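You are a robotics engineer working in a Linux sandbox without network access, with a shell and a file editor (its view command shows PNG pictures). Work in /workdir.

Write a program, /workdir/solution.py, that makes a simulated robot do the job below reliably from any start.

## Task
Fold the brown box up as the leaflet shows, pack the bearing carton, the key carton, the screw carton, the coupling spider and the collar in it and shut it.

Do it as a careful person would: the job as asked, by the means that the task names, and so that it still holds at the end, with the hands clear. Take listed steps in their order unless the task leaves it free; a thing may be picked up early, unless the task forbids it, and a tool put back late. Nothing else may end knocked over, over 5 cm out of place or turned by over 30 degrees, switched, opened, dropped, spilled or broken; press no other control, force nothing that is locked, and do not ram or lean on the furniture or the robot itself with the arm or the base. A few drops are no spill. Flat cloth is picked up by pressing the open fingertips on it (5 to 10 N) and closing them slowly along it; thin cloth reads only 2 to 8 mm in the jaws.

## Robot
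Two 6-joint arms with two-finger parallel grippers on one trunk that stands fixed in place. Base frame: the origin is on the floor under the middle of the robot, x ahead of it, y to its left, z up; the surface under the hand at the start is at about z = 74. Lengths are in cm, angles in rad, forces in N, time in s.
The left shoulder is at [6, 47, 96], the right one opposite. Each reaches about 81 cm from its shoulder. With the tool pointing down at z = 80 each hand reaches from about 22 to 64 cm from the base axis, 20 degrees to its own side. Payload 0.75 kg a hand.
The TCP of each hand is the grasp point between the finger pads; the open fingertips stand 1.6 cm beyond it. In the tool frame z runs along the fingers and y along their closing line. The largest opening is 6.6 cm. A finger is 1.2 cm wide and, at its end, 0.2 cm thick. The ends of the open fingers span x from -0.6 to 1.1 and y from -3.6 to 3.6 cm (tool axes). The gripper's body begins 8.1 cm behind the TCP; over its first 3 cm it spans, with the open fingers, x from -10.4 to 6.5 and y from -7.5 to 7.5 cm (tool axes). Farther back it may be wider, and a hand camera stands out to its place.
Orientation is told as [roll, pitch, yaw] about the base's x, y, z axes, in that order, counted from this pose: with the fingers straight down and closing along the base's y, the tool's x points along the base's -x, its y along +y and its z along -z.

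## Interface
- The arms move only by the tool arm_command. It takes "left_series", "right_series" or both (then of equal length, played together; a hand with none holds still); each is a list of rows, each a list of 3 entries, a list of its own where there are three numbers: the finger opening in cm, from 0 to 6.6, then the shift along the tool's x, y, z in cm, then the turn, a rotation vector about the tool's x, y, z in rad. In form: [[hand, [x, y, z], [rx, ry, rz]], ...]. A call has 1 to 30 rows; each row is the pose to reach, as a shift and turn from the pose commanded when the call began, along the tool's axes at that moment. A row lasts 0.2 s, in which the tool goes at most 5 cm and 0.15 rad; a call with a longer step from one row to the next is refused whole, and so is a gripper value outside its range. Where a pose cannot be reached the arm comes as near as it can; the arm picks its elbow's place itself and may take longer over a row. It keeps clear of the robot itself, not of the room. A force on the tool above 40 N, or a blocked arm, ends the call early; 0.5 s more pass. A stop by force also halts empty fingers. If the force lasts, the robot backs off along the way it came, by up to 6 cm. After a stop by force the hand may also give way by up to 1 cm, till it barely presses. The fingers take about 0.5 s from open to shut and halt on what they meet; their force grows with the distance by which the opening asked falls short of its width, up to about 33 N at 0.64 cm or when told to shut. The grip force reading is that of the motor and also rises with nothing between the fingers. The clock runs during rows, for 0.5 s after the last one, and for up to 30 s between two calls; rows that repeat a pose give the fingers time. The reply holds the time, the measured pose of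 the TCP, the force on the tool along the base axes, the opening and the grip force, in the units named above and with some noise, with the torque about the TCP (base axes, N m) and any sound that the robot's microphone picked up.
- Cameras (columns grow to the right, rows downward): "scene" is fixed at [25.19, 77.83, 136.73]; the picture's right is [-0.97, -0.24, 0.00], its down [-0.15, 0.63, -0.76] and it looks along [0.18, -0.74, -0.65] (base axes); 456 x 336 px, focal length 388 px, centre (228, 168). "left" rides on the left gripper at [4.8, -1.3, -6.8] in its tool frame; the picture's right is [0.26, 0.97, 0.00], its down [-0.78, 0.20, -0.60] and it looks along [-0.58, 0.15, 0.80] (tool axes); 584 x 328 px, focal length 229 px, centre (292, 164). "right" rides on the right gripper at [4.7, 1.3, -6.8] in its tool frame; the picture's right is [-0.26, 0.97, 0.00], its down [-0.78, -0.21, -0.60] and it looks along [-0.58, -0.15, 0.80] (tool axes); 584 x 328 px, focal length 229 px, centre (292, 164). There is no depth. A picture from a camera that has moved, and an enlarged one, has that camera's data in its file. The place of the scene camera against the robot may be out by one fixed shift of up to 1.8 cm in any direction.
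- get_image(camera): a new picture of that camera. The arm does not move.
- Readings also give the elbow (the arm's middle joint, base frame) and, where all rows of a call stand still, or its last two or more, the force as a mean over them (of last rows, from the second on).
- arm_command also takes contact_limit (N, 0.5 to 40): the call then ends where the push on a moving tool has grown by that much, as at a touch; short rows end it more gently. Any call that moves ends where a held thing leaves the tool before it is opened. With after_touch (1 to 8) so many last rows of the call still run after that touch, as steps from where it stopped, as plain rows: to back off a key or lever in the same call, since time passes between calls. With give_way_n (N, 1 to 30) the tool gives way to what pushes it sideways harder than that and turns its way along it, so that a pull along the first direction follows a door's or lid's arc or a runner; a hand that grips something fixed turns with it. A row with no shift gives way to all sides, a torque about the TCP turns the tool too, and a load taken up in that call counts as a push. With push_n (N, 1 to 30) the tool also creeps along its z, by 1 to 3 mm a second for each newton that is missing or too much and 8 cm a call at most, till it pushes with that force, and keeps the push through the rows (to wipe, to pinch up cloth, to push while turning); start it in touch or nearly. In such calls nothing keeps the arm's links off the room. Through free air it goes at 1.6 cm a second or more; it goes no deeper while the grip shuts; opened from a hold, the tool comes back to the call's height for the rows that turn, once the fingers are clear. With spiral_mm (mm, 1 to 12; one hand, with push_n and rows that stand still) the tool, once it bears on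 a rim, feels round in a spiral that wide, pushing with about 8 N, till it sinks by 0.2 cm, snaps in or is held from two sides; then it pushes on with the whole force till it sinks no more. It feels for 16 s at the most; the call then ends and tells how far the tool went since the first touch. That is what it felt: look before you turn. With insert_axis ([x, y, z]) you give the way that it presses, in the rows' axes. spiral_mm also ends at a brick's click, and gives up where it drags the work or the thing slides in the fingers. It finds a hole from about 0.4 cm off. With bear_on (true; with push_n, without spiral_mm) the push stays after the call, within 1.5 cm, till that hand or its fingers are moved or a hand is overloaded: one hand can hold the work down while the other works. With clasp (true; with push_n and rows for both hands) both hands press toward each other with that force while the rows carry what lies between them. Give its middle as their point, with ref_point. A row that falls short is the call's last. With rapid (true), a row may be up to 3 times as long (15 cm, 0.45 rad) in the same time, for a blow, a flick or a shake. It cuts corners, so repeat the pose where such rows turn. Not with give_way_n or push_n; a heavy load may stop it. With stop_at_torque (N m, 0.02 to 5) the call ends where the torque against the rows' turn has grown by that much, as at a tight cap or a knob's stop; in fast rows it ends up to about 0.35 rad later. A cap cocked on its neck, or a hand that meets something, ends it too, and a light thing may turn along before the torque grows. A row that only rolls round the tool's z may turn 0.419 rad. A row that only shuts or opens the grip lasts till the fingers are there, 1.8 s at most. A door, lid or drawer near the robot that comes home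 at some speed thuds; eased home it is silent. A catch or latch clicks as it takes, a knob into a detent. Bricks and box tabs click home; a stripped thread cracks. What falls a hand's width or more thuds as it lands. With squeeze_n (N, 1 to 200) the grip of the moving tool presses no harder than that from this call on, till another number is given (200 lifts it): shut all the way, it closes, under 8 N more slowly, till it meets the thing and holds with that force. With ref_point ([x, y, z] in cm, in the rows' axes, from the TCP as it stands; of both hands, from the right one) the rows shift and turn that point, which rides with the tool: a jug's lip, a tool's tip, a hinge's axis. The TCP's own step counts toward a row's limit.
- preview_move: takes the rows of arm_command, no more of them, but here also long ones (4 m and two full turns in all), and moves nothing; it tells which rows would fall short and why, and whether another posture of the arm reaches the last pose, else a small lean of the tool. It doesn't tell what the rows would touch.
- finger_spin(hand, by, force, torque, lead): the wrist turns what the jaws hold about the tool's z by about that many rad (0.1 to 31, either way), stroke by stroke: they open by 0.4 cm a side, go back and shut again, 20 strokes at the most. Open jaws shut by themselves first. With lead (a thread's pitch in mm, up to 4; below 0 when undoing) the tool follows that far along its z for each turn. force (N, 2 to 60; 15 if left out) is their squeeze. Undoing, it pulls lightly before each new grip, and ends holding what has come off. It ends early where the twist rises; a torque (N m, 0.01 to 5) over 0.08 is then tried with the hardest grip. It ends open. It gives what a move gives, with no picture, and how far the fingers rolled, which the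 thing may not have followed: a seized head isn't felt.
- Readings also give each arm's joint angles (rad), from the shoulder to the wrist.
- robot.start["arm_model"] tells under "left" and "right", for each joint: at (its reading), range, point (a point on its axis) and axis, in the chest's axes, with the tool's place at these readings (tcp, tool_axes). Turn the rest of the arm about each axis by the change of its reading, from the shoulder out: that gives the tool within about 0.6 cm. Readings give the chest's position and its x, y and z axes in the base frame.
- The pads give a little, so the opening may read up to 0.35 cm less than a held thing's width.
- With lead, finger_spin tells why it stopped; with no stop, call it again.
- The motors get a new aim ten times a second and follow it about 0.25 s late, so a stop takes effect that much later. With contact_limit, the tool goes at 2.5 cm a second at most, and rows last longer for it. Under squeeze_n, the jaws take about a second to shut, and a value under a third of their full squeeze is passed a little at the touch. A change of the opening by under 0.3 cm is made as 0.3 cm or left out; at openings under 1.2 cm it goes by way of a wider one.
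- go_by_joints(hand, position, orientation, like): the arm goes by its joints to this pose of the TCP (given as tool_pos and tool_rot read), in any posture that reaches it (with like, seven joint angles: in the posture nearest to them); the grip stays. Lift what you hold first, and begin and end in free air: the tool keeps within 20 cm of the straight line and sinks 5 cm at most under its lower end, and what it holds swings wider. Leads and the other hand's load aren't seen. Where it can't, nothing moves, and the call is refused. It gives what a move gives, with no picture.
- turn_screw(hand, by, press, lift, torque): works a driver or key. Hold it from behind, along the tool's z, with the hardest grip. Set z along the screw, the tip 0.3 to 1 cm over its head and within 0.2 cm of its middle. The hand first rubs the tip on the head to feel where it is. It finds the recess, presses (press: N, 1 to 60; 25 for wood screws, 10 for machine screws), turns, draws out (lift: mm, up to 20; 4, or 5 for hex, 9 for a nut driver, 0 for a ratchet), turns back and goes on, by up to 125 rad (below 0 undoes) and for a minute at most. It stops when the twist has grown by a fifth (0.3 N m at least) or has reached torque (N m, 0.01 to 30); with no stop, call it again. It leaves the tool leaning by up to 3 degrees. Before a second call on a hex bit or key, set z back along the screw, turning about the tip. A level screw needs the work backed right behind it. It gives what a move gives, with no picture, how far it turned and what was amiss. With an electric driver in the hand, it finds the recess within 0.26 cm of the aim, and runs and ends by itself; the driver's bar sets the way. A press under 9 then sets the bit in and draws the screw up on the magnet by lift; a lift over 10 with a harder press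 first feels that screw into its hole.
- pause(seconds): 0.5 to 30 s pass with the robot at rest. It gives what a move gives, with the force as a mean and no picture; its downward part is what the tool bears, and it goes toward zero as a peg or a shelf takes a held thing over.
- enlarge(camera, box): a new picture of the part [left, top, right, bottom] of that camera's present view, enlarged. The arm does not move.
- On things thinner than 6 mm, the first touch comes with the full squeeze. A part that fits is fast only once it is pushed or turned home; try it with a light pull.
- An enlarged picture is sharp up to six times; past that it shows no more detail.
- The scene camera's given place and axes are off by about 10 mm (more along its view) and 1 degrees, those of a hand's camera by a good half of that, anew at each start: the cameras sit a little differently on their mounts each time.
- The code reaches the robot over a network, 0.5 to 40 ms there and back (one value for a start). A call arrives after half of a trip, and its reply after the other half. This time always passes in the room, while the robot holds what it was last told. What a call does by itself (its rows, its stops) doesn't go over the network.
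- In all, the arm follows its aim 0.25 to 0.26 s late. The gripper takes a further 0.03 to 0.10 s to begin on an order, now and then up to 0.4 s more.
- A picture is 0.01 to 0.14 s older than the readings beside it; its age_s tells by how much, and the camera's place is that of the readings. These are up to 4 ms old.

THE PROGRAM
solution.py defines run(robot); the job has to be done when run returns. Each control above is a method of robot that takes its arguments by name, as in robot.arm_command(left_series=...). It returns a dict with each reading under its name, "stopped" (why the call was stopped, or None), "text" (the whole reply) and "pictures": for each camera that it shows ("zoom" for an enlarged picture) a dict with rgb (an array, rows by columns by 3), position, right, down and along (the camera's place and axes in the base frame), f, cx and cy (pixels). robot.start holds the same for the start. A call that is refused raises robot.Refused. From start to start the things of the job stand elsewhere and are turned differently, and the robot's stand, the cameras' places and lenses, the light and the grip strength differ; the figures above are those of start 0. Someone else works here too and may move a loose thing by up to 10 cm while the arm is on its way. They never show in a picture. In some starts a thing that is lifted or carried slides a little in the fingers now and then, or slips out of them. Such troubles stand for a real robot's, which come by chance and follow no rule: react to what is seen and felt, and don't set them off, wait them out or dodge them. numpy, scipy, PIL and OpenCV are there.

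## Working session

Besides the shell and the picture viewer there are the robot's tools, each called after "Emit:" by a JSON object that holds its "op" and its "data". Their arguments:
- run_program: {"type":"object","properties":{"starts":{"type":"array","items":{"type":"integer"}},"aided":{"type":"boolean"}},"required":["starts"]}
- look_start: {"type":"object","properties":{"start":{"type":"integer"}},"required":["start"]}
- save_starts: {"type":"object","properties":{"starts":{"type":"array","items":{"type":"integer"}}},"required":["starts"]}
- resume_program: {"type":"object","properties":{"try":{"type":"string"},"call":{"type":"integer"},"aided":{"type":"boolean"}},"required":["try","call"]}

Start 0 reads:
clock: 0.0
left_tool_pos: [39.3, 24.57, 100.83]
left_tool_rot: [0.012, 0.017, -0.002]
left_ft_force: [0.3, -0.5, -1.2]
left_wrist_torque: [-0.04, -0.03, 0.02]
left_width: 6.6
left_finger_force: 0.1
left_joint angles: [0.593, 0.166, 0.0, 1.532, 0.0, 1.464, 0.59]
left_elbow: [15.0, 40.89, 124.61]
right_tool_pos: [33.64, -10.42, 98.94]
right_tool_rot: [-0.018, 0.014, 0.007]
right_ft_force: [0.9, -0.7, -0.3]
right_wrist_torque: [-0.02, 0.04, 0.0]
right_width: 6.6
right_finger_force: 0.1
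right_joint angles: [0.923, 0.372, 0.0, 1.295, 0.002, 1.497, 0.916]
right_elbow: [15.9, -33.9, 121.79]
chest position: [-0.0, -0.0, 96.0]
chest axes: [[1.0, 0.0, 0.0], [0.0, 1.0, 0.0], [0.0, 0.0, 1.0]]
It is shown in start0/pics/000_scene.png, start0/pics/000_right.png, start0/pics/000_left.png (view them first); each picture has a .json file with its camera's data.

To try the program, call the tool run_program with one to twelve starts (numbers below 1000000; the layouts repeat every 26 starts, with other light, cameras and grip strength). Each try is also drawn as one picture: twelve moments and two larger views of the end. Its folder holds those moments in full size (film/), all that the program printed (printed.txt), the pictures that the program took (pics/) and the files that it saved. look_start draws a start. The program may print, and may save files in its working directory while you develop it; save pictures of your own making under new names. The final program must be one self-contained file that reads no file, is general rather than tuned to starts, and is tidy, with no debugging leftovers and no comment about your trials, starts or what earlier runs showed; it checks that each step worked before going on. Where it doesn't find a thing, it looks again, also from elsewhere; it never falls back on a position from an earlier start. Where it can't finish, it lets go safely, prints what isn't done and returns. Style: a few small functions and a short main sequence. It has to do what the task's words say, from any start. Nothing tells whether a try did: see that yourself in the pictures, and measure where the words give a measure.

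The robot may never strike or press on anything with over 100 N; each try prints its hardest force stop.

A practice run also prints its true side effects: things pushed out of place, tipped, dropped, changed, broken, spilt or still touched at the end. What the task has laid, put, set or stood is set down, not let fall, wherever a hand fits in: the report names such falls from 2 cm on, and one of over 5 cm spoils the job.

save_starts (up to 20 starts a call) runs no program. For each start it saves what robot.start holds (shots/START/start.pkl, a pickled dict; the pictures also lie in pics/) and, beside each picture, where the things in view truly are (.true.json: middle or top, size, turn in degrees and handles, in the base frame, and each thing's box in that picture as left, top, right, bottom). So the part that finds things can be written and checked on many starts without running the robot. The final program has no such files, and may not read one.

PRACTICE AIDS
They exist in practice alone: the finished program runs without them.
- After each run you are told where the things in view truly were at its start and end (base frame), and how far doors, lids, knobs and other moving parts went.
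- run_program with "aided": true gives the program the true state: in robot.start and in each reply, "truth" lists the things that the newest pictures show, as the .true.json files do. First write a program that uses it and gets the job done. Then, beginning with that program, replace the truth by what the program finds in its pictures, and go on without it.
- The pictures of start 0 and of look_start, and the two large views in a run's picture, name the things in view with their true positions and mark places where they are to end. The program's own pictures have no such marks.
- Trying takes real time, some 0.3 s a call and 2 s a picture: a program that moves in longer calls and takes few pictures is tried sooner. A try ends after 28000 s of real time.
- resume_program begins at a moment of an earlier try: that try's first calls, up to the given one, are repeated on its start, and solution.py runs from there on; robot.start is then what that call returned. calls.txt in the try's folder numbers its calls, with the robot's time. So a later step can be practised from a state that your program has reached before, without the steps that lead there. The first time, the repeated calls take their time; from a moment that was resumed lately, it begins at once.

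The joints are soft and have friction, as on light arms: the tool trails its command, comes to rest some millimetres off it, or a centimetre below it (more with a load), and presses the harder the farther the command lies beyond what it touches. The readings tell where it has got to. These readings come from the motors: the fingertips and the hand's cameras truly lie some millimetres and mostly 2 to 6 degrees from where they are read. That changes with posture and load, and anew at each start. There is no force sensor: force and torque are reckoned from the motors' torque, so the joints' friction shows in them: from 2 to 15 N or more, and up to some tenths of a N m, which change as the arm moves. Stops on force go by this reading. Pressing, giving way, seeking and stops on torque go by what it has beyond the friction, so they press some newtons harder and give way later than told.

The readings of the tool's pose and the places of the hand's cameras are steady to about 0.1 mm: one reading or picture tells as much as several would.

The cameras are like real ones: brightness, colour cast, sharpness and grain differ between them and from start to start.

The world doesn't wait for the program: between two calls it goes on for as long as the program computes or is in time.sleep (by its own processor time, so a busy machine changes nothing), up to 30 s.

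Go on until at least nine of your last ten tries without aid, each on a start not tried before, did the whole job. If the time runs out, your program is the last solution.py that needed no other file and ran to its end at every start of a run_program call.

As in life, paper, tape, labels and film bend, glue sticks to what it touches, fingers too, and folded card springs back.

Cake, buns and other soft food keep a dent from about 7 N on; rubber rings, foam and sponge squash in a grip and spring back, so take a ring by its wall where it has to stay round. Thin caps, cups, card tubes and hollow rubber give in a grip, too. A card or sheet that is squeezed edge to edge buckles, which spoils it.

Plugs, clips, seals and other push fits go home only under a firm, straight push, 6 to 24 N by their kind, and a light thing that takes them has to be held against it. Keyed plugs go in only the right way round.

```bash
cd /workdir && ls -laR . | head -50 && cat start0/pics/*.json; nproc; free -g; python3 --version
```

```text
.:
total 16
drwxr-xr-x  4 agent agent 4096 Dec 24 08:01 .
drwxr-xr-x 22 root  root  4096 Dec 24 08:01 ..
drwxr-xr-x  2 agent agent 4096 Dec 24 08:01 pics
drwxr-xr-x  3 agent agent 4096 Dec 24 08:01 start0

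./pics:
total 8
drwxr-xr-x 2 agent agent 4096 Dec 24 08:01 .
drwxr-xr-x 4 agent agent 4096 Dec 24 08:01 ..

./start0:
total 12
drwxr-xr-x 3 agent agent 4096 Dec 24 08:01 .
drwxr-xr-x 4 agent agent 4096 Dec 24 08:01 ..
drwxr-xr-x 2 agent agent 4096 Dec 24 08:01 pics

./start0/pics:
total 828
drwxr-xr-x 2 agent agent   4096 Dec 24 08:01 .
drwxr-xr-x 3 agent agent   4096 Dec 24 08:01 ..
-rw-r--r-- 1 agent agent    196 Jan  1  1970 000_left.json
-rw-r--r-- 1 agent agent 295922 Jan  1  1970 000_left.png
-rw-r--r-- 1 agent agent    198 Jan  1  1970 000_right.json
-rw-r--r-- 1 agent agent 275572 Jan  1  1970 000_right.png
-rw-r--r-- 1 agent agent    197 Jan  1  1970 000_scene.json
-rw-r--r-- 1 agent agent 247920 Jan  1  1970 000_scene.png
{"position": [34.63, 23.29, 107.68], "right": [-0.2532, 0.9673, 0.0155], "down": [0.7861, 0.1964, 0.5861], "along": [0.5639, 0.1606, -0.8101], "f": 229.4, "cx": 292.0, "cy": 164.0, "age_s": 0.029}{"position": [29.03, -9.04, 105.63], "right": [0.2495, 0.9681, -0.0215], "down": [0.7856, -0.1893, 0.5891], "along": [0.5662, -0.1639, -0.8078], "f": 229.4, "cx": 292.0, "cy": 164.0, "age_s": 0.036}{"position": [25.19, 77.83, 136.73], "right": [-0.9719, -0.2355, 0.0], "down": [-0.1532, 0.6325, -0.7593], "along": [0.1788, -0.7379, -0.6508], "f": 388.4, "cx": 228.0, "cy": 168.0, "age_s": 0.088}2
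               total        used        free      shared  buff/cache   available
Mem:               3           0           3           0           0           3
Swap:              0           0           0
Python 3.13.15
```

View /workdir/start0/pics/000_scene.png

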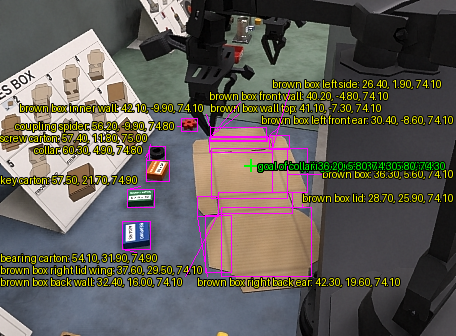

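View /workdir/start0/pics/000_right.png

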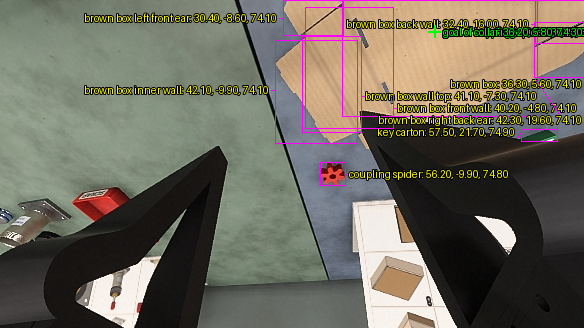

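View /workdir/start0/pics/000_left.png

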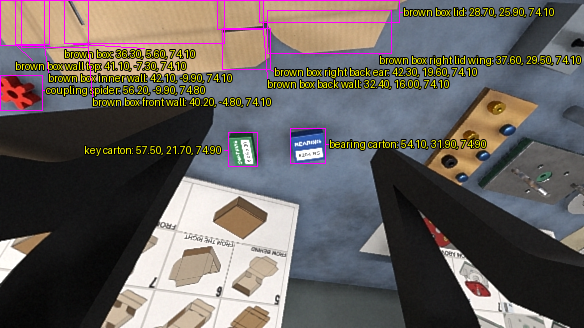

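Emit:
{"op": "save_starts", "data": {"starts": [0,1,2,3,4,5,6,7,8,9,10,11,12,13,14,15,16,17,18,19]}}

```text
shots/0: start.pkl, pics/000_scene.true.json, pics/000_right.true.json, pics/000_left.true.json
shots/1: start.pkl, pics/000_scene.true.json, pics/000_right.true.json, pics/000_left.true.json
shots/2: start.pkl, pics/000_scene.true.json, pics/000_right.true.json, pics/000_left.true.json
shots/3: start.pkl, pics/000_scene.true.json, pics/000_right.true.json, pics/000_left.true.json
shots/4: start.pkl, pics/000_scene.true.json, pics/000_right.true.json, pics/000_left.true.json
shots/5: start.pkl, pics/000_scene.true.json, pics/000_right.true.json, pics/000_left.true.json
shots/6: start.pkl, pics/000_scene.true.json, pics/000_right.true.json, pics/000_left.true.json
shots/7: start.pkl, pics/000_scene.true.json, pics/000_right.true.json, pics/000_left.true.json
shots/8: start.pkl, pics/000_scene.true.json, pics/000_right.true.json, pics/000_left.true.json
shots/9: start.pkl, pics/000_scene.true.json, pics/000_right.true.json, pics/000_left.true.json
shots/10: start.pkl, pics/000_scene.true.json, pics/000_right.true.json, pics/000_left.true.json
shots/11: start.pkl, pics/000_scene.true.json, pics/000_right.true.json, pics/000_left.true.json
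shots/12: start.pkl, pics/000_scene.true.json, pics/000_right.true.json, pics/000_left.true.json
shots/13: start.pkl, pics/000_scene.true.json, pics/000_right.true.json, pics/000_left.true.json
shots/14: start.pkl, pics/000_scene.true.json, pics/000_right.true.json, pics/000_left.true.json
shots/15: start.pkl, pics/000_scene.true.json, pics/000_right.true.json, pics/000_left.true.json
shots/16: start.pkl, pics/000_scene.true.json, pics/000_right.true.json, pics/000_left.true.json
shots/17: start.pkl, pics/000_scene.true.json, pics/000_right.true.json, pics/000_left.true.json
shots/18: start.pkl, pics/000_scene.true.json, pics/000_right.true.json, pics/000_left.true.json
shots/19: start.pkl, pics/000_scene.true.json, pics/000_right.true.json, pics/000_left.true.json
```

```bash
cd /workdir && ls -R shots | head -30; cat shots/0/pics/*scene*.true.json
```

```text
shots:
0
1
10
11
12
13
14
15
16
17
18
19
2
3
4
5
6
7
8
9

shots/0:
pics
start.pkl

shots/0/pics:
000_left.json
000_left.png
000_left.true.json
{"time_s": 0.0, "things": [{"name": "brown box", "centre": [36.3, 5.6, 74.1], "size": [16.3, 17.3, 0.3], "yaw": 20.0, "tilt": 0, "foot_top_z": [74.0, 74.3], "box": [211, 148, 287, 198]}, {"name": "bearing carton", "centre": [54.1, 31.9, 74.9], "size": [5.2, 5.2, 1.8], "yaw": 115.0, "tilt": 0, "foot_top_z": [74.0, 75.8], "box": [122, 221, 150, 249]}, {"name": "brown box inside", "top": [36.2, 5.8, 74.3], "size": [13.6, 13.6], "yaw": 20.0}, {"name": "key carton", "centre": [57.5, 21.7, 74.9], "size": [5.6, 3.6, 1.8], "yaw": -161.0, "tilt": 0, "foot_top_z": [74.0, 75.8], "box": [127, 189, 154, 207]}, {"name": "screw carton", "centre": [57.4, 11.8, 75.0], "size": [5.0, 4.0, 2.0], "yaw": -88.0, "tilt": 0, "foot_top_z": [74.0, 76.0], "box": [146, 160, 169, 181]}, {"name": "coupling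 spider", "centre": [56.2, -9.9, 74.8], "size": [4.4, 3.9, 1.6], "yaw": -112.0, "tilt": 0, "foot_top_z": [74.0, 75.6], "box": [181, 118, 197, 131]}, {"name": "collar", "centre": [60.3, 4.9, 74.8], "size": [4.0, 4.0, 1.6], "yaw": 147.0, "tilt": 0, "foot_top_z": [74.0, 75.6], "box": [149, 146, 165, 160]}, {"name": "brown box left front ear", "centre": [30.4, -8.6, 74.1], "handles": [[32.1, -10.4, 74.1]], "moves": "turns", "axis": [-0.94, -0.35, 0.0], "pivot": [29.3, -5.9, 74.1], "now": -0.0, "shut_open": [90.0, 0.0], "box": [269, 135, 289, 149]}, {"name": "brown box wall top", "centre": [41.1, -7.3, 74.1], "moves": "turns", "axis": [-0.94, -0.35, 0.0], "pivot": [41.0, -7.0, 74.1], "now": -0.0, "shut_open": [90.0, 0.0], "box": [210, 136, 267, 141]}, {"name": "brown box inner wall", "centre": [42.1, -9.9, 74.1], "handles": [[42.6, -11.3, 74.1]], "moves": "turns", "axis": [-0.94, -0.35, 0.0], "pivot": [41.2, -7.6, 74.1], "now": 0.0, "shut_open": [90.0, 0.0], "box": [210, 127, 266, 140]}, {"name": "brown box front wall", "centre": [40.2, -4.8, 74.1], "moves": "turns", "axis": [-0.94, -0.35, 0.0], "pivot": [39.3, -2.5, 74.1], "now": -0.0, "shut_open": [90.0, 0.0], "box": [209, 137, 272, 152]}, {"name": "brown box right lid wing", "centre": [37.6, 29.5, 74.1], "handles": [[38.5, 31.0, 74.1]], "moves": "turns", "axis": [0.35, -0.94, 0.0], "pivot": [35.9, 28.6, 74.1], "now": 0.0, "shut_open": [90.0, 0.0], "box": [205, 215, 231, 272]}, {"name": "brown box right back ear", "centre": [42.3, 19.6, 74.1], "handles": [[41.2, 21.4, 74.1]], "moves": "turns", "axis": [0.94, 0.35, 0.0], "pivot": [43.3, 17.1, 74.1], "now": 0.0, "shut_open": [90.0, 0.0], "box": [197, 196, 218, 216]}, {"name": "brown box left side", "centre": [26.4, 1.9, 74.1], "moves": "turns", "axis": [-0.35, 0.94, 0.0], "pivot":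 [28.7, 2.8, 74.1], "now": 0.0, "shut_open": [90.0, 0.0], "box": [272, 148, 307, 192]}, {"name": "brown box lid", "centre": [28.7, 25.9, 74.1], "moves": "turns", "axis": [0.94, 0.35, 0.0], "pivot": [31.6, 18.2, 74.1], "now": 0.0, "shut_open": [90.0, 0.0], "box": [221, 207, 311, 276]}, {"name": "brown box back wall", "centre": [32.4, 16.0, 74.1], "moves": "turns", "axis": [0.94, 0.35, 0.0], "pivot": [33.3, 13.7, 74.1], "now": -0.0, "shut_open": [90.0, 0.0], "box": [218, 192, 292, 213]}]}
```

```bash
cd /workdir && cat > /tmp/a.py <<'E'
import json,pickle,glob
for s in range(20):
    th={}
    for f in glob.glob(f'shots/{s}/pics/*.true.json'):
        for t in json.load(open(f))['things']: th[t['name']]=t
    st=pickle.load(open(f'shots/{s}/start.pkl','rb'))
    print('START',s, st['left_tool_pos'],st['right_tool_pos'], st['pictures']['scene']['position'])
    for n,t in sorted(th.items()):
        if 'size' in t: print('   ',n,t.get('centre',t.get('top')),t['size'],t['yaw'])
    if s<2:
        for n,t in sorted(th.items()):
            if 'size' not in t: print('   ',{k:v for k,v in t.items() if k!='box'})
st=pickle.load(open(f'shots/0/start.pkl','rb'))
for k,v in st.items():
    if k!='pictures': print(k,v)
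print({k:{a:(b if a!='rgb' else b.shape) for a,b in v.items()} for k,v in st['pictures'].items()})
E
python3 /tmp/a.py; pip list 2>/dev/null
```

```text
START 0 [39.3, 24.57, 100.83] [33.64, -10.42, 98.94] [ 25.19  77.83 136.73]
    bearing carton [54.1, 31.9, 74.9] [5.2, 5.2, 1.8] 115.0
    brown box [36.3, 5.6, 74.1] [16.3, 17.3, 0.3] 20.0
    brown box inside [36.2, 5.8, 74.3] [13.6, 13.6] 20.0
    collar [60.3, 4.9, 74.8] [4.0, 4.0, 1.6] 147.0
    coupling spider [56.2, -9.9, 74.8] [4.4, 3.9, 1.6] -112.0
    key carton [57.5, 21.7, 74.9] [5.6, 3.6, 1.8] -161.0
    screw carton [57.4, 11.8, 75.0] [5.0, 4.0, 2.0] -88.0
    {'name': 'brown box back wall', 'centre': [32.4, 16.0, 74.1], 'moves': 'turns', 'axis': [0.94, 0.35, 0.0], 'pivot': [33.3, 13.7, 74.1], 'now': -0.0, 'shut_open': [90.0, 0.0]}
    {'name': 'brown box front wall', 'centre': [40.2, -4.8, 74.1], 'moves': 'turns', 'axis': [-0.94, -0.35, 0.0], 'pivot': [39.3, -2.5, 74.1], 'now': -0.0, 'shut_open': [90.0, 0.0]}
    {'name': 'brown box inner wall', 'centre': [42.1, -9.9, 74.1], 'handles': [[42.6, -11.3, 74.1]], 'moves': 'turns', 'axis': [-0.94, -0.35, 0.0], 'pivot': [41.2, -7.6, 74.1], 'now': 0.0, 'shut_open': [90.0, 0.0]}
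    {'name': 'brown box left front ear', 'centre': [30.4, -8.6, 74.1], 'handles': [[32.1, -10.4, 74.1]], 'moves': 'turns', 'axis': [-0.94, -0.35, 0.0], 'pivot': [29.3, -5.9, 74.1], 'now': -0.0, 'shut_open': [90.0, 0.0]}
    {'name': 'brown box left side', 'centre': [26.4, 1.9, 74.1], 'moves': 'turns', 'axis': [-0.35, 0.94, 0.0], 'pivot': [28.7, 2.8, 74.1], 'now': 0.0, 'shut_open': [90.0, 0.0]}
    {'name': 'brown box lid', 'centre': [28.7, 25.9, 74.1], 'moves': 'turns', 'axis': [0.94, 0.35, 0.0], 'pivot': [31.6, 18.2, 74.1], 'now': 0.0, 'shut_open': [90.0, 0.0]}
    {'name': 'brown box right back ear', 'centre': [42.3, 19.6, 74.1], 'handles': [[41.2, 21.4, 74.1]], 'moves': 'turns', 'axis': [0.94, 0.35, 0.0], 'pivot': [43.3, 17.1, 74.1], 'now': 0.0, 'shut_open': [90.0, 0.0]}
    {'name': 'brown box right lid wing', 'centre': [37.6, 29.5, 74.1], 'handles': [[38.5, 31.0, 74.1]], 'moves': 'turns', 'axis': [0.35, -0.94, 0.0], 'pivot': [35.9, 28.6, 74.1], 'now': 0.0, 'shut_open': [90.0, 0.0]}
    {'name': 'brown box wall top', 'centre': [41.1, -7.3, 74.1], 'moves': 'turns', 'axis': [-0.94, -0.35, 0.0], 'pivot': [41.0, -7.0, 74.1], 'now': -0.0, 'shut_open': [90.0, 0.0]}
START 1 [34.45, 23.72, 105.01] [35.2, -68.4, 101.22] [ -52.07 -114.8   198.69]
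    bearing carton [59.7, 28.5, 74.9] [5.2, 5.2, 1.8] -67.0
    brown box [37.5, 1.2, 74.1] [16.3, 17.3, 0.3] -2.0
    brown box inside [37.5, 1.4, 74.3] [13.6, 13.6] -2.0
    collar [54.1, -16.2, 74.8] [4.0, 4.0, 1.6] 179.0
    key carton [55.7, 20.0, 74.9] [5.6, 3.6, 1.8] -1.0
    scrap tray [60.0, -64.0, 75.5] [10.0, 17.0, 3.0] -90.0
    screw carton [57.6, 10.3, 75.0] [5.0, 4.0, 2.0] -99.0
    yellow hex key [30.5, 51.5, 80.0] [7.2, 1.6, 10.8] -90.0
    {'name': 'brown box back wall', 'centre': [37.9, 12.3, 74.1], 'moves': 'turns', 'axis': [1.0, -0.04, 0.0], 'pivot': [37.8, 9.8, 74.1], 'now': -0.0, 'shut_open': [90.0, 0.0]}
    {'name': 'brown box left back ear', 'centre': [27.4, 12.6, 74.1], 'handles': [[28.4, 14.6, 74.1]], 'moves': 'turns', 'axis': [1.0, -0.04, 0.0], 'pivot': [27.2, 9.9, 74.1], 'now': 0.0, 'shut_open': [90.0, 0.0]}
    {'name': 'brown box left lid wing', 'centre': [28.8, 23.5, 74.1], 'handles': [[27.5, 24.6, 74.1]], 'moves': 'turns', 'axis': [0.04, 1.0, 0.0], 'pivot': [30.7, 23.1, 74.1], 'now': 0.0, 'shut_open': [90.0, 0.0]}
    {'name': 'brown box left side', 'centre': [26.9, 1.6, 74.1], 'moves': 'turns', 'axis': [0.04, 1.0, 0.0], 'pivot': [29.3, 1.5, 74.1], 'now': 0.0, 'shut_open': [90.0, 0.0]}
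    {'name': 'brown box lid', 'centre': [38.4, 22.8, 74.1], 'moves': 'turns', 'axis': [1.0, -0.04, 0.0], 'pivot': [38.0, 14.6, 74.1], 'now': 0.0, 'shut_open': [90.0, 0.0]}
    {'name': 'brown box lid flap', 'centre': [38.8, 32.9, 74.1], 'handles': [[38.8, 34.1, 74.1]], 'moves': 'turns', 'axis': [1.0, -0.04, 0.0], 'pivot': [38.7, 30.9, 74.1], 'now': 0.0, 'shut_open': [90.0, 0.0]}
    {'name': 'brown box right back ear', 'centre': [48.5, 11.8, 74.1], 'handles': [[48.1, 13.8, 74.1]], 'moves': 'turns', 'axis': [1.0, -0.04, 0.0], 'pivot': [48.4, 9.1, 74.1], 'now': 0.0, 'shut_open': [90.0, 0.0]}
    {'name': 'brown box right lid wing', 'centre': [47.9, 22.7, 74.1], 'handles': [[49.3, 23.8, 74.1]], 'moves': 'turns', 'axis': [-0.04, -1.0, 0.0], 'pivot': [46.0, 22.5, 74.1], 'now': 0.0, 'shut_open': [90.0, 0.0]}
START 2 [33.18, 12.12, 102.76] [32.36, -14.13, 102.9] [ 20.34 -60.01 143.78]
    bearing carton [55.2, 10.7, 74.9] [5.2, 5.2, 1.8] -59.0
    brown box [34.4, -11.4, 74.1] [16.3, 17.3, 0.3] 13.0
    brown box inside [34.3, -11.2, 74.3] [13.6, 13.6] 13.0
    collar [60.6, -22.2, 74.8] [4.0, 4.0, 1.6] 92.0
    coupling spider [55.0, -14.7, 74.8] [4.4, 3.9, 1.6] -100.0
    key carton [57.1, -1.5, 74.9] [5.6, 3.6, 1.8] 0.0
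    screw carton [58.9, 20.6, 75.0] [5.0, 4.0, 2.0] 54.0
START 3 [33.93, 9.91, 101.47] [26.08, -12.6, 106.83] [ 19.91 -59.63 144.65]
    bearing carton [56.3, 25.7, 74.9] [5.2, 5.2, 1.8] 40.0
    brown box [34.3, 1.8, 74.1] [16.3, 17.3, 0.3] 24.0
    brown box inside [34.2, 1.9, 74.3] [13.6, 13.6] 24.0
    collar [55.8, -15.4, 74.8] [4.0, 4.0, 1.6] 30.0
    coupling spider [51.8, -23.8, 74.8] [4.4, 3.9, 1.6] 151.0
    key carton [57.1, 3.4, 74.9] [5.6, 3.6, 1.8] -174.0
    screw carton [57.5, -4.3, 75.0] [5.0, 4.0, 2.0] -83.0
START 4 [32.98, 12.7, 99.38] [31.78, -15.45, 103.33] [ 28.68 -70.12 139.5 ]
    bearing carton [51.0, 17.0, 74.9] [5.2, 5.2, 1.8] 77.0
    brown box [39.3, -7.5, 74.1] [16.3, 17.3, 0.3] 14.0
    brown box inside [39.3, -7.4, 74.3] [13.6, 13.6] 14.0
    collar [60.5, -30.6, 74.8] [4.0, 4.0, 1.6] 117.0
    coupling spider [60.2, -20.5, 74.8] [4.4, 3.9, 1.6] 64.0
    key carton [61.3, -8.3, 74.9] [5.6, 3.6, 1.8] -106.0
    screw carton [55.6, 5.9, 75.0] [5.0, 4.0, 2.0] -74.0
    yellow hex key [30.5, 31.5, 80.0] [7.2, 1.6, 10.8] -90.0
START 5 [33.18, 12.27, 102.35] [36.26, -20.78, 104.29] [ 23.42 -68.   139.45]
    bearing carton [56.3, 21.9, 74.9] [5.2, 5.2, 1.8] 86.0
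    brown box [35.7, -12.9, 74.1] [16.3, 17.3, 0.3] 28.0
    brown box inside [35.7, -12.8, 74.3] [13.6, 13.6] 28.0
    collar [60.0, -13.4, 74.8] [4.0, 4.0, 1.6] -90.0
    coupling spider [48.6, 13.2, 74.8] [4.4, 3.9, 1.6] 135.0
    key carton [58.8, -2.1, 74.9] [5.6, 3.6, 1.8] 73.0
    screw carton [61.4, -21.0, 75.0] [5.0, 4.0, 2.0] 91.0
START 6 [34.59, 69.37, 104.85] [42.13, -27.29, 97.59] [  9.95  77.59 164.61]
    bearing carton [61.6, 16.3, 74.9] [5.2, 5.2, 1.8] 44.0
    brown box [42.2, -0.7, 74.1] [16.3, 17.3, 0.3] 3.0
    brown box inside [42.2, -0.5, 74.3] [13.6, 13.6] 3.0
    bush plate [35.0, 75.5, 75.9] [17.4, 10.4, 3.7] -90.0
    centre locator [45.5, 74.5, 75.3] [2.4, 2.4, 2.7] -90.0
    collar [59.5, -18.1, 74.8] [4.0, 4.0, 1.6] -173.0
    coupling spider [66.7, -26.3, 74.8] [4.4, 3.9, 1.6] -161.0
    key carton [59.5, 4.9, 74.9] [5.6, 3.6, 1.8] -103.0
    screw carton [61.3, -8.9, 75.0] [5.0, 4.0, 2.0] -30.0
    spacer sleeve [42.5, 62.0, 76.1] [2.2, 2.2, 4.2] -90.0
    star knob [35.0, 60.0, 75.1] [3.6, 3.1, 2.3] -90.0
START 7 [33.98, 24.45, 106.83] [33.62, -10.57, 104.29] [ 34.95  69.25 146.64]
    bearing carton [52.5, 30.3, 74.9] [5.2, 5.2, 1.8] 167.0
    brown box [34.0, 5.6, 74.1] [16.3, 17.3, 0.3] 11.0
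    brown box inside [33.9, 5.8, 74.3] [13.6, 13.6] 11.0
    collar [56.9, -8.4, 74.8] [4.0, 4.0, 1.6] 179.0
    coupling spider [48.4, -14.2, 74.8] [4.4, 3.9, 1.6] -100.0
    key carton [58.9, 6.5, 74.9] [5.6, 3.6, 1.8] -159.0
    screw carton [57.6, 16.7, 75.0] [5.0, 4.0, 2.0] -55.0
START 8 [32.96, 12.66, 98.95] [26.42, -11.64, 106.68] [ 17.14  98.67 156.99]
    bearing carton [56.6, 22.7, 74.9] [5.2, 5.2, 1.8] -29.0
    brown box [35.0, -2.5, 74.1] [16.3, 17.3, 0.3] 22.0
    brown box inside [35.0, -2.3, 74.3] [13.6, 13.6] 22.0
    collar [57.2, -11.9, 74.8] [4.0, 4.0, 1.6] -72.0
    coupling spider [53.0, -18.2, 74.8] [4.4, 3.9, 1.6] 172.0
    key carton [58.0, 11.2, 74.9] [5.6, 3.6, 1.8] -32.0
    screw carton [55.3, -2.2, 75.0] [5.0, 4.0, 2.0] -89.0
START 9 [44.24, 34.05, 101.3] [28.09, -6.84, 104.55] [ 26.4  -49.84 134.47]
    bearing carton [61.1, 35.1, 74.9] [5.2, 5.2, 1.8] 5.0
    brown box [35.6, 10.2, 74.1] [16.3, 17.3, 0.3] 10.0
    brown box inside [35.5, 10.4, 74.3] [13.6, 13.6] 10.0
    collar [52.7, -10.3, 74.8] [4.0, 4.0, 1.6] 61.0
    coupling spider [59.3, 3.7, 74.8] [4.4, 3.9, 1.6] -33.0
    key carton [54.4, 23.8, 74.9] [5.6, 3.6, 1.8] -145.0
    screw carton [57.8, 11.0, 75.0] [5.0, 4.0, 2.0] -22.0
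START 10 [32.32, 14.38, 100.46] [37.49, -18.32, 100.83] [ 26.32 -69.05 183.42]
    bearing carton [56.3, 13.9, 74.9] [5.2, 5.2, 1.8] -100.0
    brown box [32.4, -3.9, 74.1] [16.3, 17.3, 0.3] 12.0
    brown box inside [32.3, -3.7, 74.3] [13.6, 13.6] 12.0
    collar [57.9, -24.9, 74.8] [4.0, 4.0, 1.6] 108.0
    coupling spider [50.5, -0.7, 74.8] [4.4, 3.9, 1.6] -103.0
    key carton [49.9, 28.4, 74.9] [5.6, 3.6, 1.8] -102.0
    screw carton [58.9, -2.0, 75.0] [5.0, 4.0, 2.0] -64.0
START 11 [36.31, 20.69, 102.19] [33.31, -11.47, 103.38] [-12.2  -57.25 174.88]
    bearing carton [55.8, 25.7, 74.9] [5.2, 5.2, 1.8] -49.0
    brown box [34.2, 8.4, 74.1] [16.3, 17.3, 0.3] -11.0
    brown box inside [34.2, 8.6, 74.3] [13.6, 13.6] -11.0
    collar [54.6, -6.4, 74.8] [4.0, 4.0, 1.6] 125.0
    coupling spider [56.3, 9.4, 74.8] [4.4, 3.9, 1.6] -125.0
    key carton [57.3, 17.9, 74.9] [5.6, 3.6, 1.8] 13.0
    screw carton [67.1, -12.5, 75.0] [5.0, 4.0, 2.0] 1.0
START 12 [38.16, 29.16, 101.95] [34.83, -5.08, 99.42] [ 17.15  74.59 141.07]
    bearing carton [59.5, 40.6, 74.9] [5.2, 5.2, 1.8] 173.0
    brown box [32.3, 9.3, 74.1] [16.3, 17.3, 0.3] -16.0
    brown box inside [32.4, 9.5, 74.3] [13.6, 13.6] -16.0
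    collar [57.7, 2.3, 74.8] [4.0, 4.0, 1.6] -129.0
    coupling spider [46.4, -10.2, 74.8] [4.4, 3.9, 1.6] 166.0
    key carton [54.3, 28.4, 74.9] [5.6, 3.6, 1.8] 112.0
    screw carton [63.6, 10.9, 75.0] [5.0, 4.0, 2.0] 99.0
START 13 [34.78, 6.26, 103.47] [40.66, -29.12, 104.33] [ 20.06  65.76 133.99]
    bearing carton [56.0, -1.0, 74.9] [5.2, 5.2, 1.8] -37.0
    brown box [36.4, -6.8, 74.1] [16.3, 17.3, 0.3] 21.0
    brown box inside [36.4, -6.6, 74.3] [13.6, 13.6] 21.0
    collar [58.0, -36.6, 74.8] [4.0, 4.0, 1.6] -106.0
    coupling spider [55.3, -23.1, 74.8] [4.4, 3.9, 1.6] -72.0
    key carton [50.1, 16.9, 74.9] [5.6, 3.6, 1.8] 100.0
    screw carton [61.9, -9.7, 75.0] [5.0, 4.0, 2.0] 141.0
    yellow hex key [30.5, 31.5, 80.0] [7.2, 1.6, 10.8] -90.0
START 14 [37.04, 19.35, 102.38] [32.45, -13.98, 103.82] [ 13.44 -92.46 154.08]
    bearing carton [58.2, 24.8, 74.9] [5.2, 5.2, 1.8] 64.0
    brown box [33.2, -3.2, 74.1] [16.3, 17.3, 0.3] -14.0
    brown box inside [33.2, -3.1, 74.3] [13.6, 13.6] -14.0
    collar [50.8, -26.1, 74.8] [4.0, 4.0, 1.6] -125.0
    coupling spider [54.6, 10.6, 74.8] [4.4, 3.9, 1.6] 68.0
    key carton [61.8, 8.1, 74.9] [5.6, 3.6, 1.8] 4.0
    screw carton [60.5, -19.7, 75.0] [5.0, 4.0, 2.0] 40.0
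    yellow hex key [30.5, 41.5, 80.0] [7.2, 1.6, 10.8] -90.0
START 15 [31.82, 15.55, 104.87] [34.32, -7.63, 101.21] [ 35.49  60.88 155.41]
    bearing carton [59.1, 23.7, 74.9] [5.2, 5.2, 1.8] -30.0
    brown box [36.3, 6.8, 74.1] [16.3, 17.3, 0.3] -7.0
    brown box inside [36.3, 6.9, 74.3] [13.6, 13.6] -7.0
    collar [58.6, -11.3, 74.8] [4.0, 4.0, 1.6] -172.0
    coupling spider [58.1, 1.0, 74.8] [4.4, 3.9, 1.6] -35.0
    key carton [59.8, 14.4, 74.9] [5.6, 3.6, 1.8] 170.0
    screw carton [54.7, 8.1, 75.0] [5.0, 4.0, 2.0] -165.0
START 16 [34.28, 8.68, 104.03] [34.8, -23.08, 104.27] [  9.77  88.4  146.66]
    bearing carton [60.0, 20.9, 74.9] [5.2, 5.2, 1.8] -31.0
    brown box [39.5, -15.6, 74.1] [16.3, 17.3, 0.3] -17.0
    brown box inside [39.5, -15.5, 74.3] [13.6, 13.6] -17.0
    collar [54.7, -24.7, 74.8] [4.0, 4.0, 1.6] 40.0
    coupling spider [60.0, -14.1, 74.8] [4.4, 3.9, 1.6] -42.0
    key carton [58.4, 12.5, 74.9] [5.6, 3.6, 1.8] 159.0
    screw carton [61.1, 3.8, 75.0] [5.0, 4.0, 2.0] 85.0
START 17 [37.19, 19.05, 101.79] [32.82, -12.83, 99.29] [ 23.1   75.47 130.82]
    bearing carton [59.6, 17.3, 74.9] [5.2, 5.2, 1.8] -93.0
    brown box [34.8, 2.0, 74.1] [16.3, 17.3, 0.3] 2.0
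    brown box inside [34.8, 2.2, 74.3] [13.6, 13.6] 2.0
    collar [57.5, -25.2, 74.8] [4.0, 4.0, 1.6] -1.0
    coupling spider [59.1, -12.1, 74.8] [4.4, 3.9, 1.6] 162.0
    key carton [54.4, 9.2, 74.9] [5.6, 3.6, 1.8] -106.0
    screw carton [57.0, -0.6, 75.0] [5.0, 4.0, 2.0] 59.0
START 18 [34.37, 8.15, 98.42] [41.24, -28.59, 102.35] [ 14.9   60.01 128.56]
    bearing carton [55.5, 22.3, 74.9] [5.2, 5.2, 1.8] 75.0
    brown box [39.3, -13.1, 74.1] [16.3, 17.3, 0.3] 16.0
    brown box inside [39.2, -12.9, 74.3] [13.6, 13.6] 16.0
    collar [59.0, -18.8, 74.8] [4.0, 4.0, 1.6] -125.0
    coupling spider [59.8, -27.1, 74.8] [4.4, 3.9, 1.6] -154.0
    key carton [61.1, 4.6, 74.9] [5.6, 3.6, 1.8] 0.0
    screw carton [55.6, -8.7, 75.0] [5.0, 4.0, 2.0] 42.0
START 19 [34.3, 8.12, 98.77] [37.21, -18.89, 102.35] [ 33.76  67.22 132.35]
    bearing carton [50.5, 28.2, 74.9] [5.2, 5.2, 1.8] -47.0
    brown box [36.0, -11.9, 74.1] [16.3, 17.3, 0.3] 9.0
    brown box inside [36.0, -11.7, 74.3] [13.6, 13.6] 9.0
    collar [54.0, -25.9, 74.8] [4.0, 4.0, 1.6] -164.0
    coupling spider [56.3, -17.9, 74.8] [4.4, 3.9, 1.6] -49.0
    key carton [56.4, -4.2, 74.9] [5.6, 3.6, 1.8] 138.0
    screw carton [55.0, 4.7, 75.0] [5.0, 4.0, 2.0] -101.0
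stopped None
text clock: 0.0
left_tool_pos: [39.3, 24.57, 100.83]
left_tool_rot: [0.012, 0.017, -0.002]
left_ft_force: [0.3, -0.5, -1.2]
left_wrist_torque: [-0.04, -0.03, 0.02]
left_width: 6.6
left_finger_force: 0.1
left_joint angles: [0.593, 0.166, 0.0, 1.532, 0.0, 1.464, 0.59]
left_elbow: [15.0, 40.89, 124.61]
right_tool_pos: [33.64, -10.42, 98.94]
right_tool_rot: [-0.018, 0.014, 0.007]
right_ft_force: [0.9, -0.7, -0.3]
right_wrist_torque: [-0.02, 0.04, 0.0]
right_width: 6.6
right_finger_force: 0.1
right_joint angles: [0.923, 0.372, 0.0, 1.295, 0.002, 1.497, 0.916]
right_elbow: [15.9, -33.9, 121.79]
chest position: [-0.0, -0.0, 96.0]
chest axes: [[1.0, 0.0, 0.0], [0.0, 1.0, 0.0], [0.0, 0.0, 1.0]]
clock 0.0
left_tool_pos [39.3, 24.57, 100.83]
left_tool_rot [0.012, 0.017, -0.002]
left_ft_force [0.3, -0.5, -1.2]
left_wrist_torque [-0.04, -0.03, 0.02]
left_width 6.6
left_finger_force 0.1
left_joint angles [0.593, 0.166, 0.0, 1.532, 0.0, 1.464, 0.59]
left_elbow [15.0, 40.89, 124.61]
right_tool_pos [33.64, -10.42, 98.94]
right_tool_rot [-0.018, 0.014, 0.007]
right_ft_force [0.9, -0.7, -0.3]
right_wrist_torque [-0.02, 0.04, 0.0]
right_width 6.6
right_finger_force 0.1
right_joint angles [0.923, 0.372, 0.0, 1.295, 0.002, 1.497, 0.916]
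right_elbow [15.9, -33.9, 121.79]
chest position [-0.0, -0.0, 96.0]
chest axes [[1.0, 0.0, 0.0], [0.0, 1.0, 0.0], [0.0, 0.0, 1.0]]
arm_model {'left': {'at': [0.59359, 0.16598, 0.0, 1.53222, -0.0007, 1.46485, 0.59062], 'range': [[-3.05433, 3.05433], [-1.81514, 1.22173], [0.0, 0.0], [0.03491, 3.10669], [-3.05433, 3.05433], [-1.8326, 2.19911], [-3.05433, 3.05433]], 'point': [[6.0, 47.0, -4.8], [6.0, 47.0, 0.0], [6.0, 47.0, 0.0], [14.98, 40.94, 28.6], [31.42, 29.84, 26.06], [39.64, 24.3, 24.79], [39.46, 24.43, 14.32]], 'axis': [[0.0, 0.0, -1.0], [0.5594, 0.8289, 0.0], [0.0, 0.0, 0.0], [0.5594, 0.8289, 0.0], [-0.8222, 0.5549, 0.127], [0.5595, 0.8289, 0.0007], [0.0174, -0.0125, 0.9998]], 'slides': [False, False, False, False, False, False, False], 'tcp': [39.3, 24.55, 4.82], 'tool_axes': [[-0.9999, 0.0022, 0.0166], [0.0024, 0.9999, 0.0125], [-0.0166, 0.0125, -0.9998]]}, 'right': {'at': [0.92345, 0.37176, 0.0, 1.29521, 0.00157, 1.49819, 0.9156], 'range': [[-3.05433, 3.05433], [-1.81514, 1.22173], [0.0, 0.0], [0.03491, 3.10669], [-3.05433, 3.05433], [-1.8326, 2.19911], [-3.05433, 3.05433]], 'point': [[6.0, -47.0, -4.81], [6.0, -47.0, 0.0], [6.0, -47.0, 0.0], [15.92, -33.88, 25.79], [27.93, -18.0, 23.87], [33.93, -10.06, 22.91], [33.77, -10.25, 12.43]], 'axis': [[0.0, 0.0, 1.0], [-0.7977, 0.6031, 0.0], [0.0, 0.0, 0.0], [-0.7977, 0.6031, 0.0], [0.6003, 0.794, -0.096], [-0.7976, 0.6032, 0.0015], [-0.0154, -0.0179, -0.9997]], 'slides': [False, False, False, False, False, False, False], 'tcp': [33.63, -10.42, 2.94], 'tool_axes': [[-0.9999, -0.0068, 0.0148], [-0.0071, 0.9998, -0.0178], [-0.0146, -0.0179, -0.9997]]}}
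{'scene': {'position': array([ 25.19,  77.83, 136.73]), 'right': array([-0.9719, -0.2355,  0.    ]), 'down': array([-0.1532,  0.6325, -0.7593]), 'along': array([ 0.1788, -0.7379, -0.6508]), 'f': 388.4, 'cx': 228.0, 'cy': 168.0, 'age_s': 0.088, 'rgb': (336, 456, 3)}, 'right': {'position': array([ 29.03,  -9.04, 105.63]), 'right': array([ 0.2495,  0.9681, -0.0215]), 'down': array([ 0.7856, -0.1893,  0.5891]), 'along': array([ 0.5662, -0.1639, -0.8078]), 'f': 229.4, 'cx': 292.0, 'cy': 164.0, 'age_s': 0.036, 'rgb': (328, 584, 3)}, 'left': {'position': array([ 34.63,  23.29, 107.68]), 'right': array([-0.2532,  0.9673,  0.0155]), 'down': array([0.7861, 0.1964, 0.5861]), 'along': array([ 0.5639,  0.1606, -0.8101]), 'f': 229.4, 'cx': 292.0, 'cy': 164.0, 'age_s': 0.029, 'rgb': (328, 584, 3)}}
```

Emit:
{"op": "save_starts", "data": {"starts": [20,21,22,23,24,25]}}

```text
shots/20: start.pkl, pics/000_scene.true.json, pics/000_right.true.json, pics/000_left.true.json
shots/21: start.pkl, pics/000_scene.true.json, pics/000_right.true.json, pics/000_left.true.json
shots/22: start.pkl, pics/000_scene.true.json, pics/000_right.true.json, pics/000_left.true.json
shots/23: start.pkl, pics/000_scene.true.json, pics/000_right.true.json, pics/000_left.true.json
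shots/24: start.pkl, pics/000_scene.true.json, pics/000_right.true.json, pics/000_left.true.json
shots/25: start.pkl, pics/000_scene.true.json, pics/000_right.true.json, pics/000_left.true.json
```

```bash
cd /workdir && mkdir -p view && cat > /tmp/a.py <<'E'
import json,pickle,glob
import numpy as np
from PIL import Image
ims=[]
for s in range(26):
    st=pickle.load(open(f'shots/{s}/start.pkl','rb'))
    ims.append(st['pictures']['scene']['rgb'])
    th={}
    for f in glob.glob(f'shots/{s}/pics/*.true.json'):
        for t in json.load(open(f))['things']: th[t['name']]=t
    print(s,ims[-1].shape, st['pictures']['scene']['f'], st['pictures']['left']['rgb'].shape,st['pictures']['left']['f'], th['brown box']['centre'],th['brown box']['yaw'], st['left_tool_pos'],st['right_tool_pos'], st['arm_model']['left']['point'][1])
for k in range(3):
    W=Image.new('RGB',(456*3,336*3))
    for i in range(9):
        if k*9+i<26: W.paste(Image.fromarray(ims[k*9+i]).resize((456,336)),((i%3)*456,(i//3)*336))
    W.save(f'view/sc{k}.png')
E
python3 /tmp/a.py; python3 -c "import cv2,scipy,numpy;print(cv2.__version__,scipy.__version__,numpy.__version__)"; python3 -c "import mujoco"; python3 -c "import matplotlib"
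```

```text
0 (336, 456, 3) 388.4 (328, 584, 3) 229.4 [36.3, 5.6, 74.1] 20.0 [39.3, 24.57, 100.83] [33.64, -10.42, 98.94] [6.0, 47.0, 0.0]
1 (336, 456, 3) 461.6 (328, 584, 3) 229.4 [37.5, 1.2, 74.1] -2.0 [34.45, 23.72, 105.01] [35.2, -68.4, 101.22] [6.0, 47.0, 0.0]
2 (336, 456, 3) 367.1 (328, 584, 3) 229.4 [34.4, -11.4, 74.1] 13.0 [33.18, 12.12, 102.76] [32.36, -14.13, 102.9] [6.0, 47.0, 0.0]
3 (336, 456, 3) 461.6 (328, 584, 3) 229.4 [34.3, 1.8, 74.1] 24.0 [33.93, 9.91, 101.47] [26.08, -12.6, 106.83] [6.0, 47.0, 0.0]
4 (336, 456, 3) 461.6 (328, 584, 3) 229.4 [39.3, -7.5, 74.1] 14.0 [32.98, 12.7, 99.38] [31.78, -15.45, 103.33] [6.0, 47.0, 0.0]
5 (336, 456, 3) 446.7 (328, 584, 3) 229.4 [35.7, -12.9, 74.1] 28.0 [33.18, 12.27, 102.35] [36.26, -20.78, 104.29] [6.0, 47.0, 0.0]
6 (336, 456, 3) 341.4 (328, 584, 3) 229.4 [42.2, -0.7, 74.1] 3.0 [34.59, 69.37, 104.85] [42.13, -27.29, 97.59] [6.0, 47.0, 0.0]
7 (336, 456, 3) 369.8 (328, 584, 3) 229.4 [34.0, 5.6, 74.1] 11.0 [33.98, 24.45, 106.83] [33.62, -10.57, 104.29] [6.0, 47.0, 0.0]
8 (336, 456, 3) 461.6 (328, 584, 3) 229.4 [35.0, -2.5, 74.1] 22.0 [32.96, 12.66, 98.95] [26.42, -11.64, 106.68] [6.0, 47.0, 0.0]
9 (336, 456, 3) 461.6 (328, 584, 3) 229.4 [35.6, 10.2, 74.1] 10.0 [44.24, 34.05, 101.3] [28.09, -6.84, 104.55] [6.0, 47.0, 0.0]
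10 (336, 456, 3) 461.6 (328, 584, 3) 229.4 [32.4, -3.9, 74.1] 12.0 [32.32, 14.38, 100.46] [37.49, -18.32, 100.83] [6.0, 47.0, 0.0]
11 (336, 456, 3) 461.6 (328, 584, 3) 229.4 [34.2, 8.4, 74.1] -11.0 [36.31, 20.69, 102.19] [33.31, -11.47, 103.38] [6.0, 47.0, 0.0]
12 (336, 456, 3) 404.6 (328, 584, 3) 229.4 [32.3, 9.3, 74.1] -16.0 [38.16, 29.16, 101.95] [34.83, -5.08, 99.42] [6.0, 47.0, 0.0]
13 (336, 456, 3) 340.0 (328, 584, 3) 229.4 [36.4, -6.8, 74.1] 21.0 [34.78, 6.26, 103.47] [40.66, -29.12, 104.33] [6.0, 47.0, 0.0]
14 (336, 456, 3) 461.6 (328, 584, 3) 229.4 [33.2, -3.2, 74.1] -14.0 [37.04, 19.35, 102.38] [32.45, -13.98, 103.82] [6.0, 47.0, 0.0]
15 (336, 456, 3) 356.6 (328, 584, 3) 229.4 [36.3, 6.8, 74.1] -7.0 [31.82, 15.55, 104.87] [34.32, -7.63, 101.21] [6.0, 47.0, 0.0]
16 (336, 456, 3) 461.6 (328, 584, 3) 229.4 [39.5, -15.6, 74.1] -17.0 [34.28, 8.68, 104.03] [34.8, -23.08, 104.27] [6.0, 47.0, 0.0]
17 (336, 456, 3) 367.2 (328, 584, 3) 229.4 [34.8, 2.0, 74.1] 2.0 [37.19, 19.05, 101.79] [32.82, -12.83, 99.29] [6.0, 47.0, 0.0]
18 (336, 456, 3) 376.7 (328, 584, 3) 229.4 [39.3, -13.1, 74.1] 16.0 [34.37, 8.15, 98.42] [41.24, -28.59, 102.35] [6.0, 47.0, 0.0]
19 (336, 456, 3) 374.0 (328, 584, 3) 229.4 [36.0, -11.9, 74.1] 9.0 [34.3, 8.12, 98.77] [37.21, -18.89, 102.35] [6.0, 47.0, 0.0]
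20 (336, 456, 3) 382.6 (328, 584, 3) 229.4 [39.0, -7.5, 74.1] 168.0 [32.36, 14.36, 104.22] [30.95, -17.11, 105.67] [6.0, 47.0, 0.0]
21 (336, 456, 3) 461.6 (328, 584, 3) 229.4 [33.5, -8.6, 74.1] -12.0 [32.76, 13.42, 99.7] [35.29, -22.29, 98.84] [6.0, 47.0, 0.0]
22 (336, 456, 3) 330.3 (328, 584, 3) 229.4 [35.2, 4.2, 74.1] 28.0 [36.38, 20.56, 97.79] [33.45, -70.79, 105.18] [6.0, 47.0, 0.0]
23 (336, 456, 3) 456.9 (328, 584, 3) 229.4 [32.2, 2.0, 74.1] -9.0 [35.36, 22.25, 101.95] [34.66, -6.17, 99.09] [6.0, 47.0, 0.0]
24 (336, 456, 3) 461.6 (328, 584, 3) 229.4 [35.1, 17.0, 74.1] 29.0 [37.93, 26.87, 103.86] [34.95, -3.4, 99.41] [6.0, 47.0, 0.0]
25 (336, 456, 3) 452.0 (328, 584, 3) 229.4 [38.2, -9.8, 74.1] 14.0 [32.6, 13.81, 104.29] [32.52, -13.78, 104.87] [6.0, 47.0, 0.0]
4.12.0 1.16.1 2.3.5Traceback (most recent call last):
  File "<string>", line 1, in <module>
    import matplotlib
ModuleNotFoundError: No module named 'matplotlib'
```

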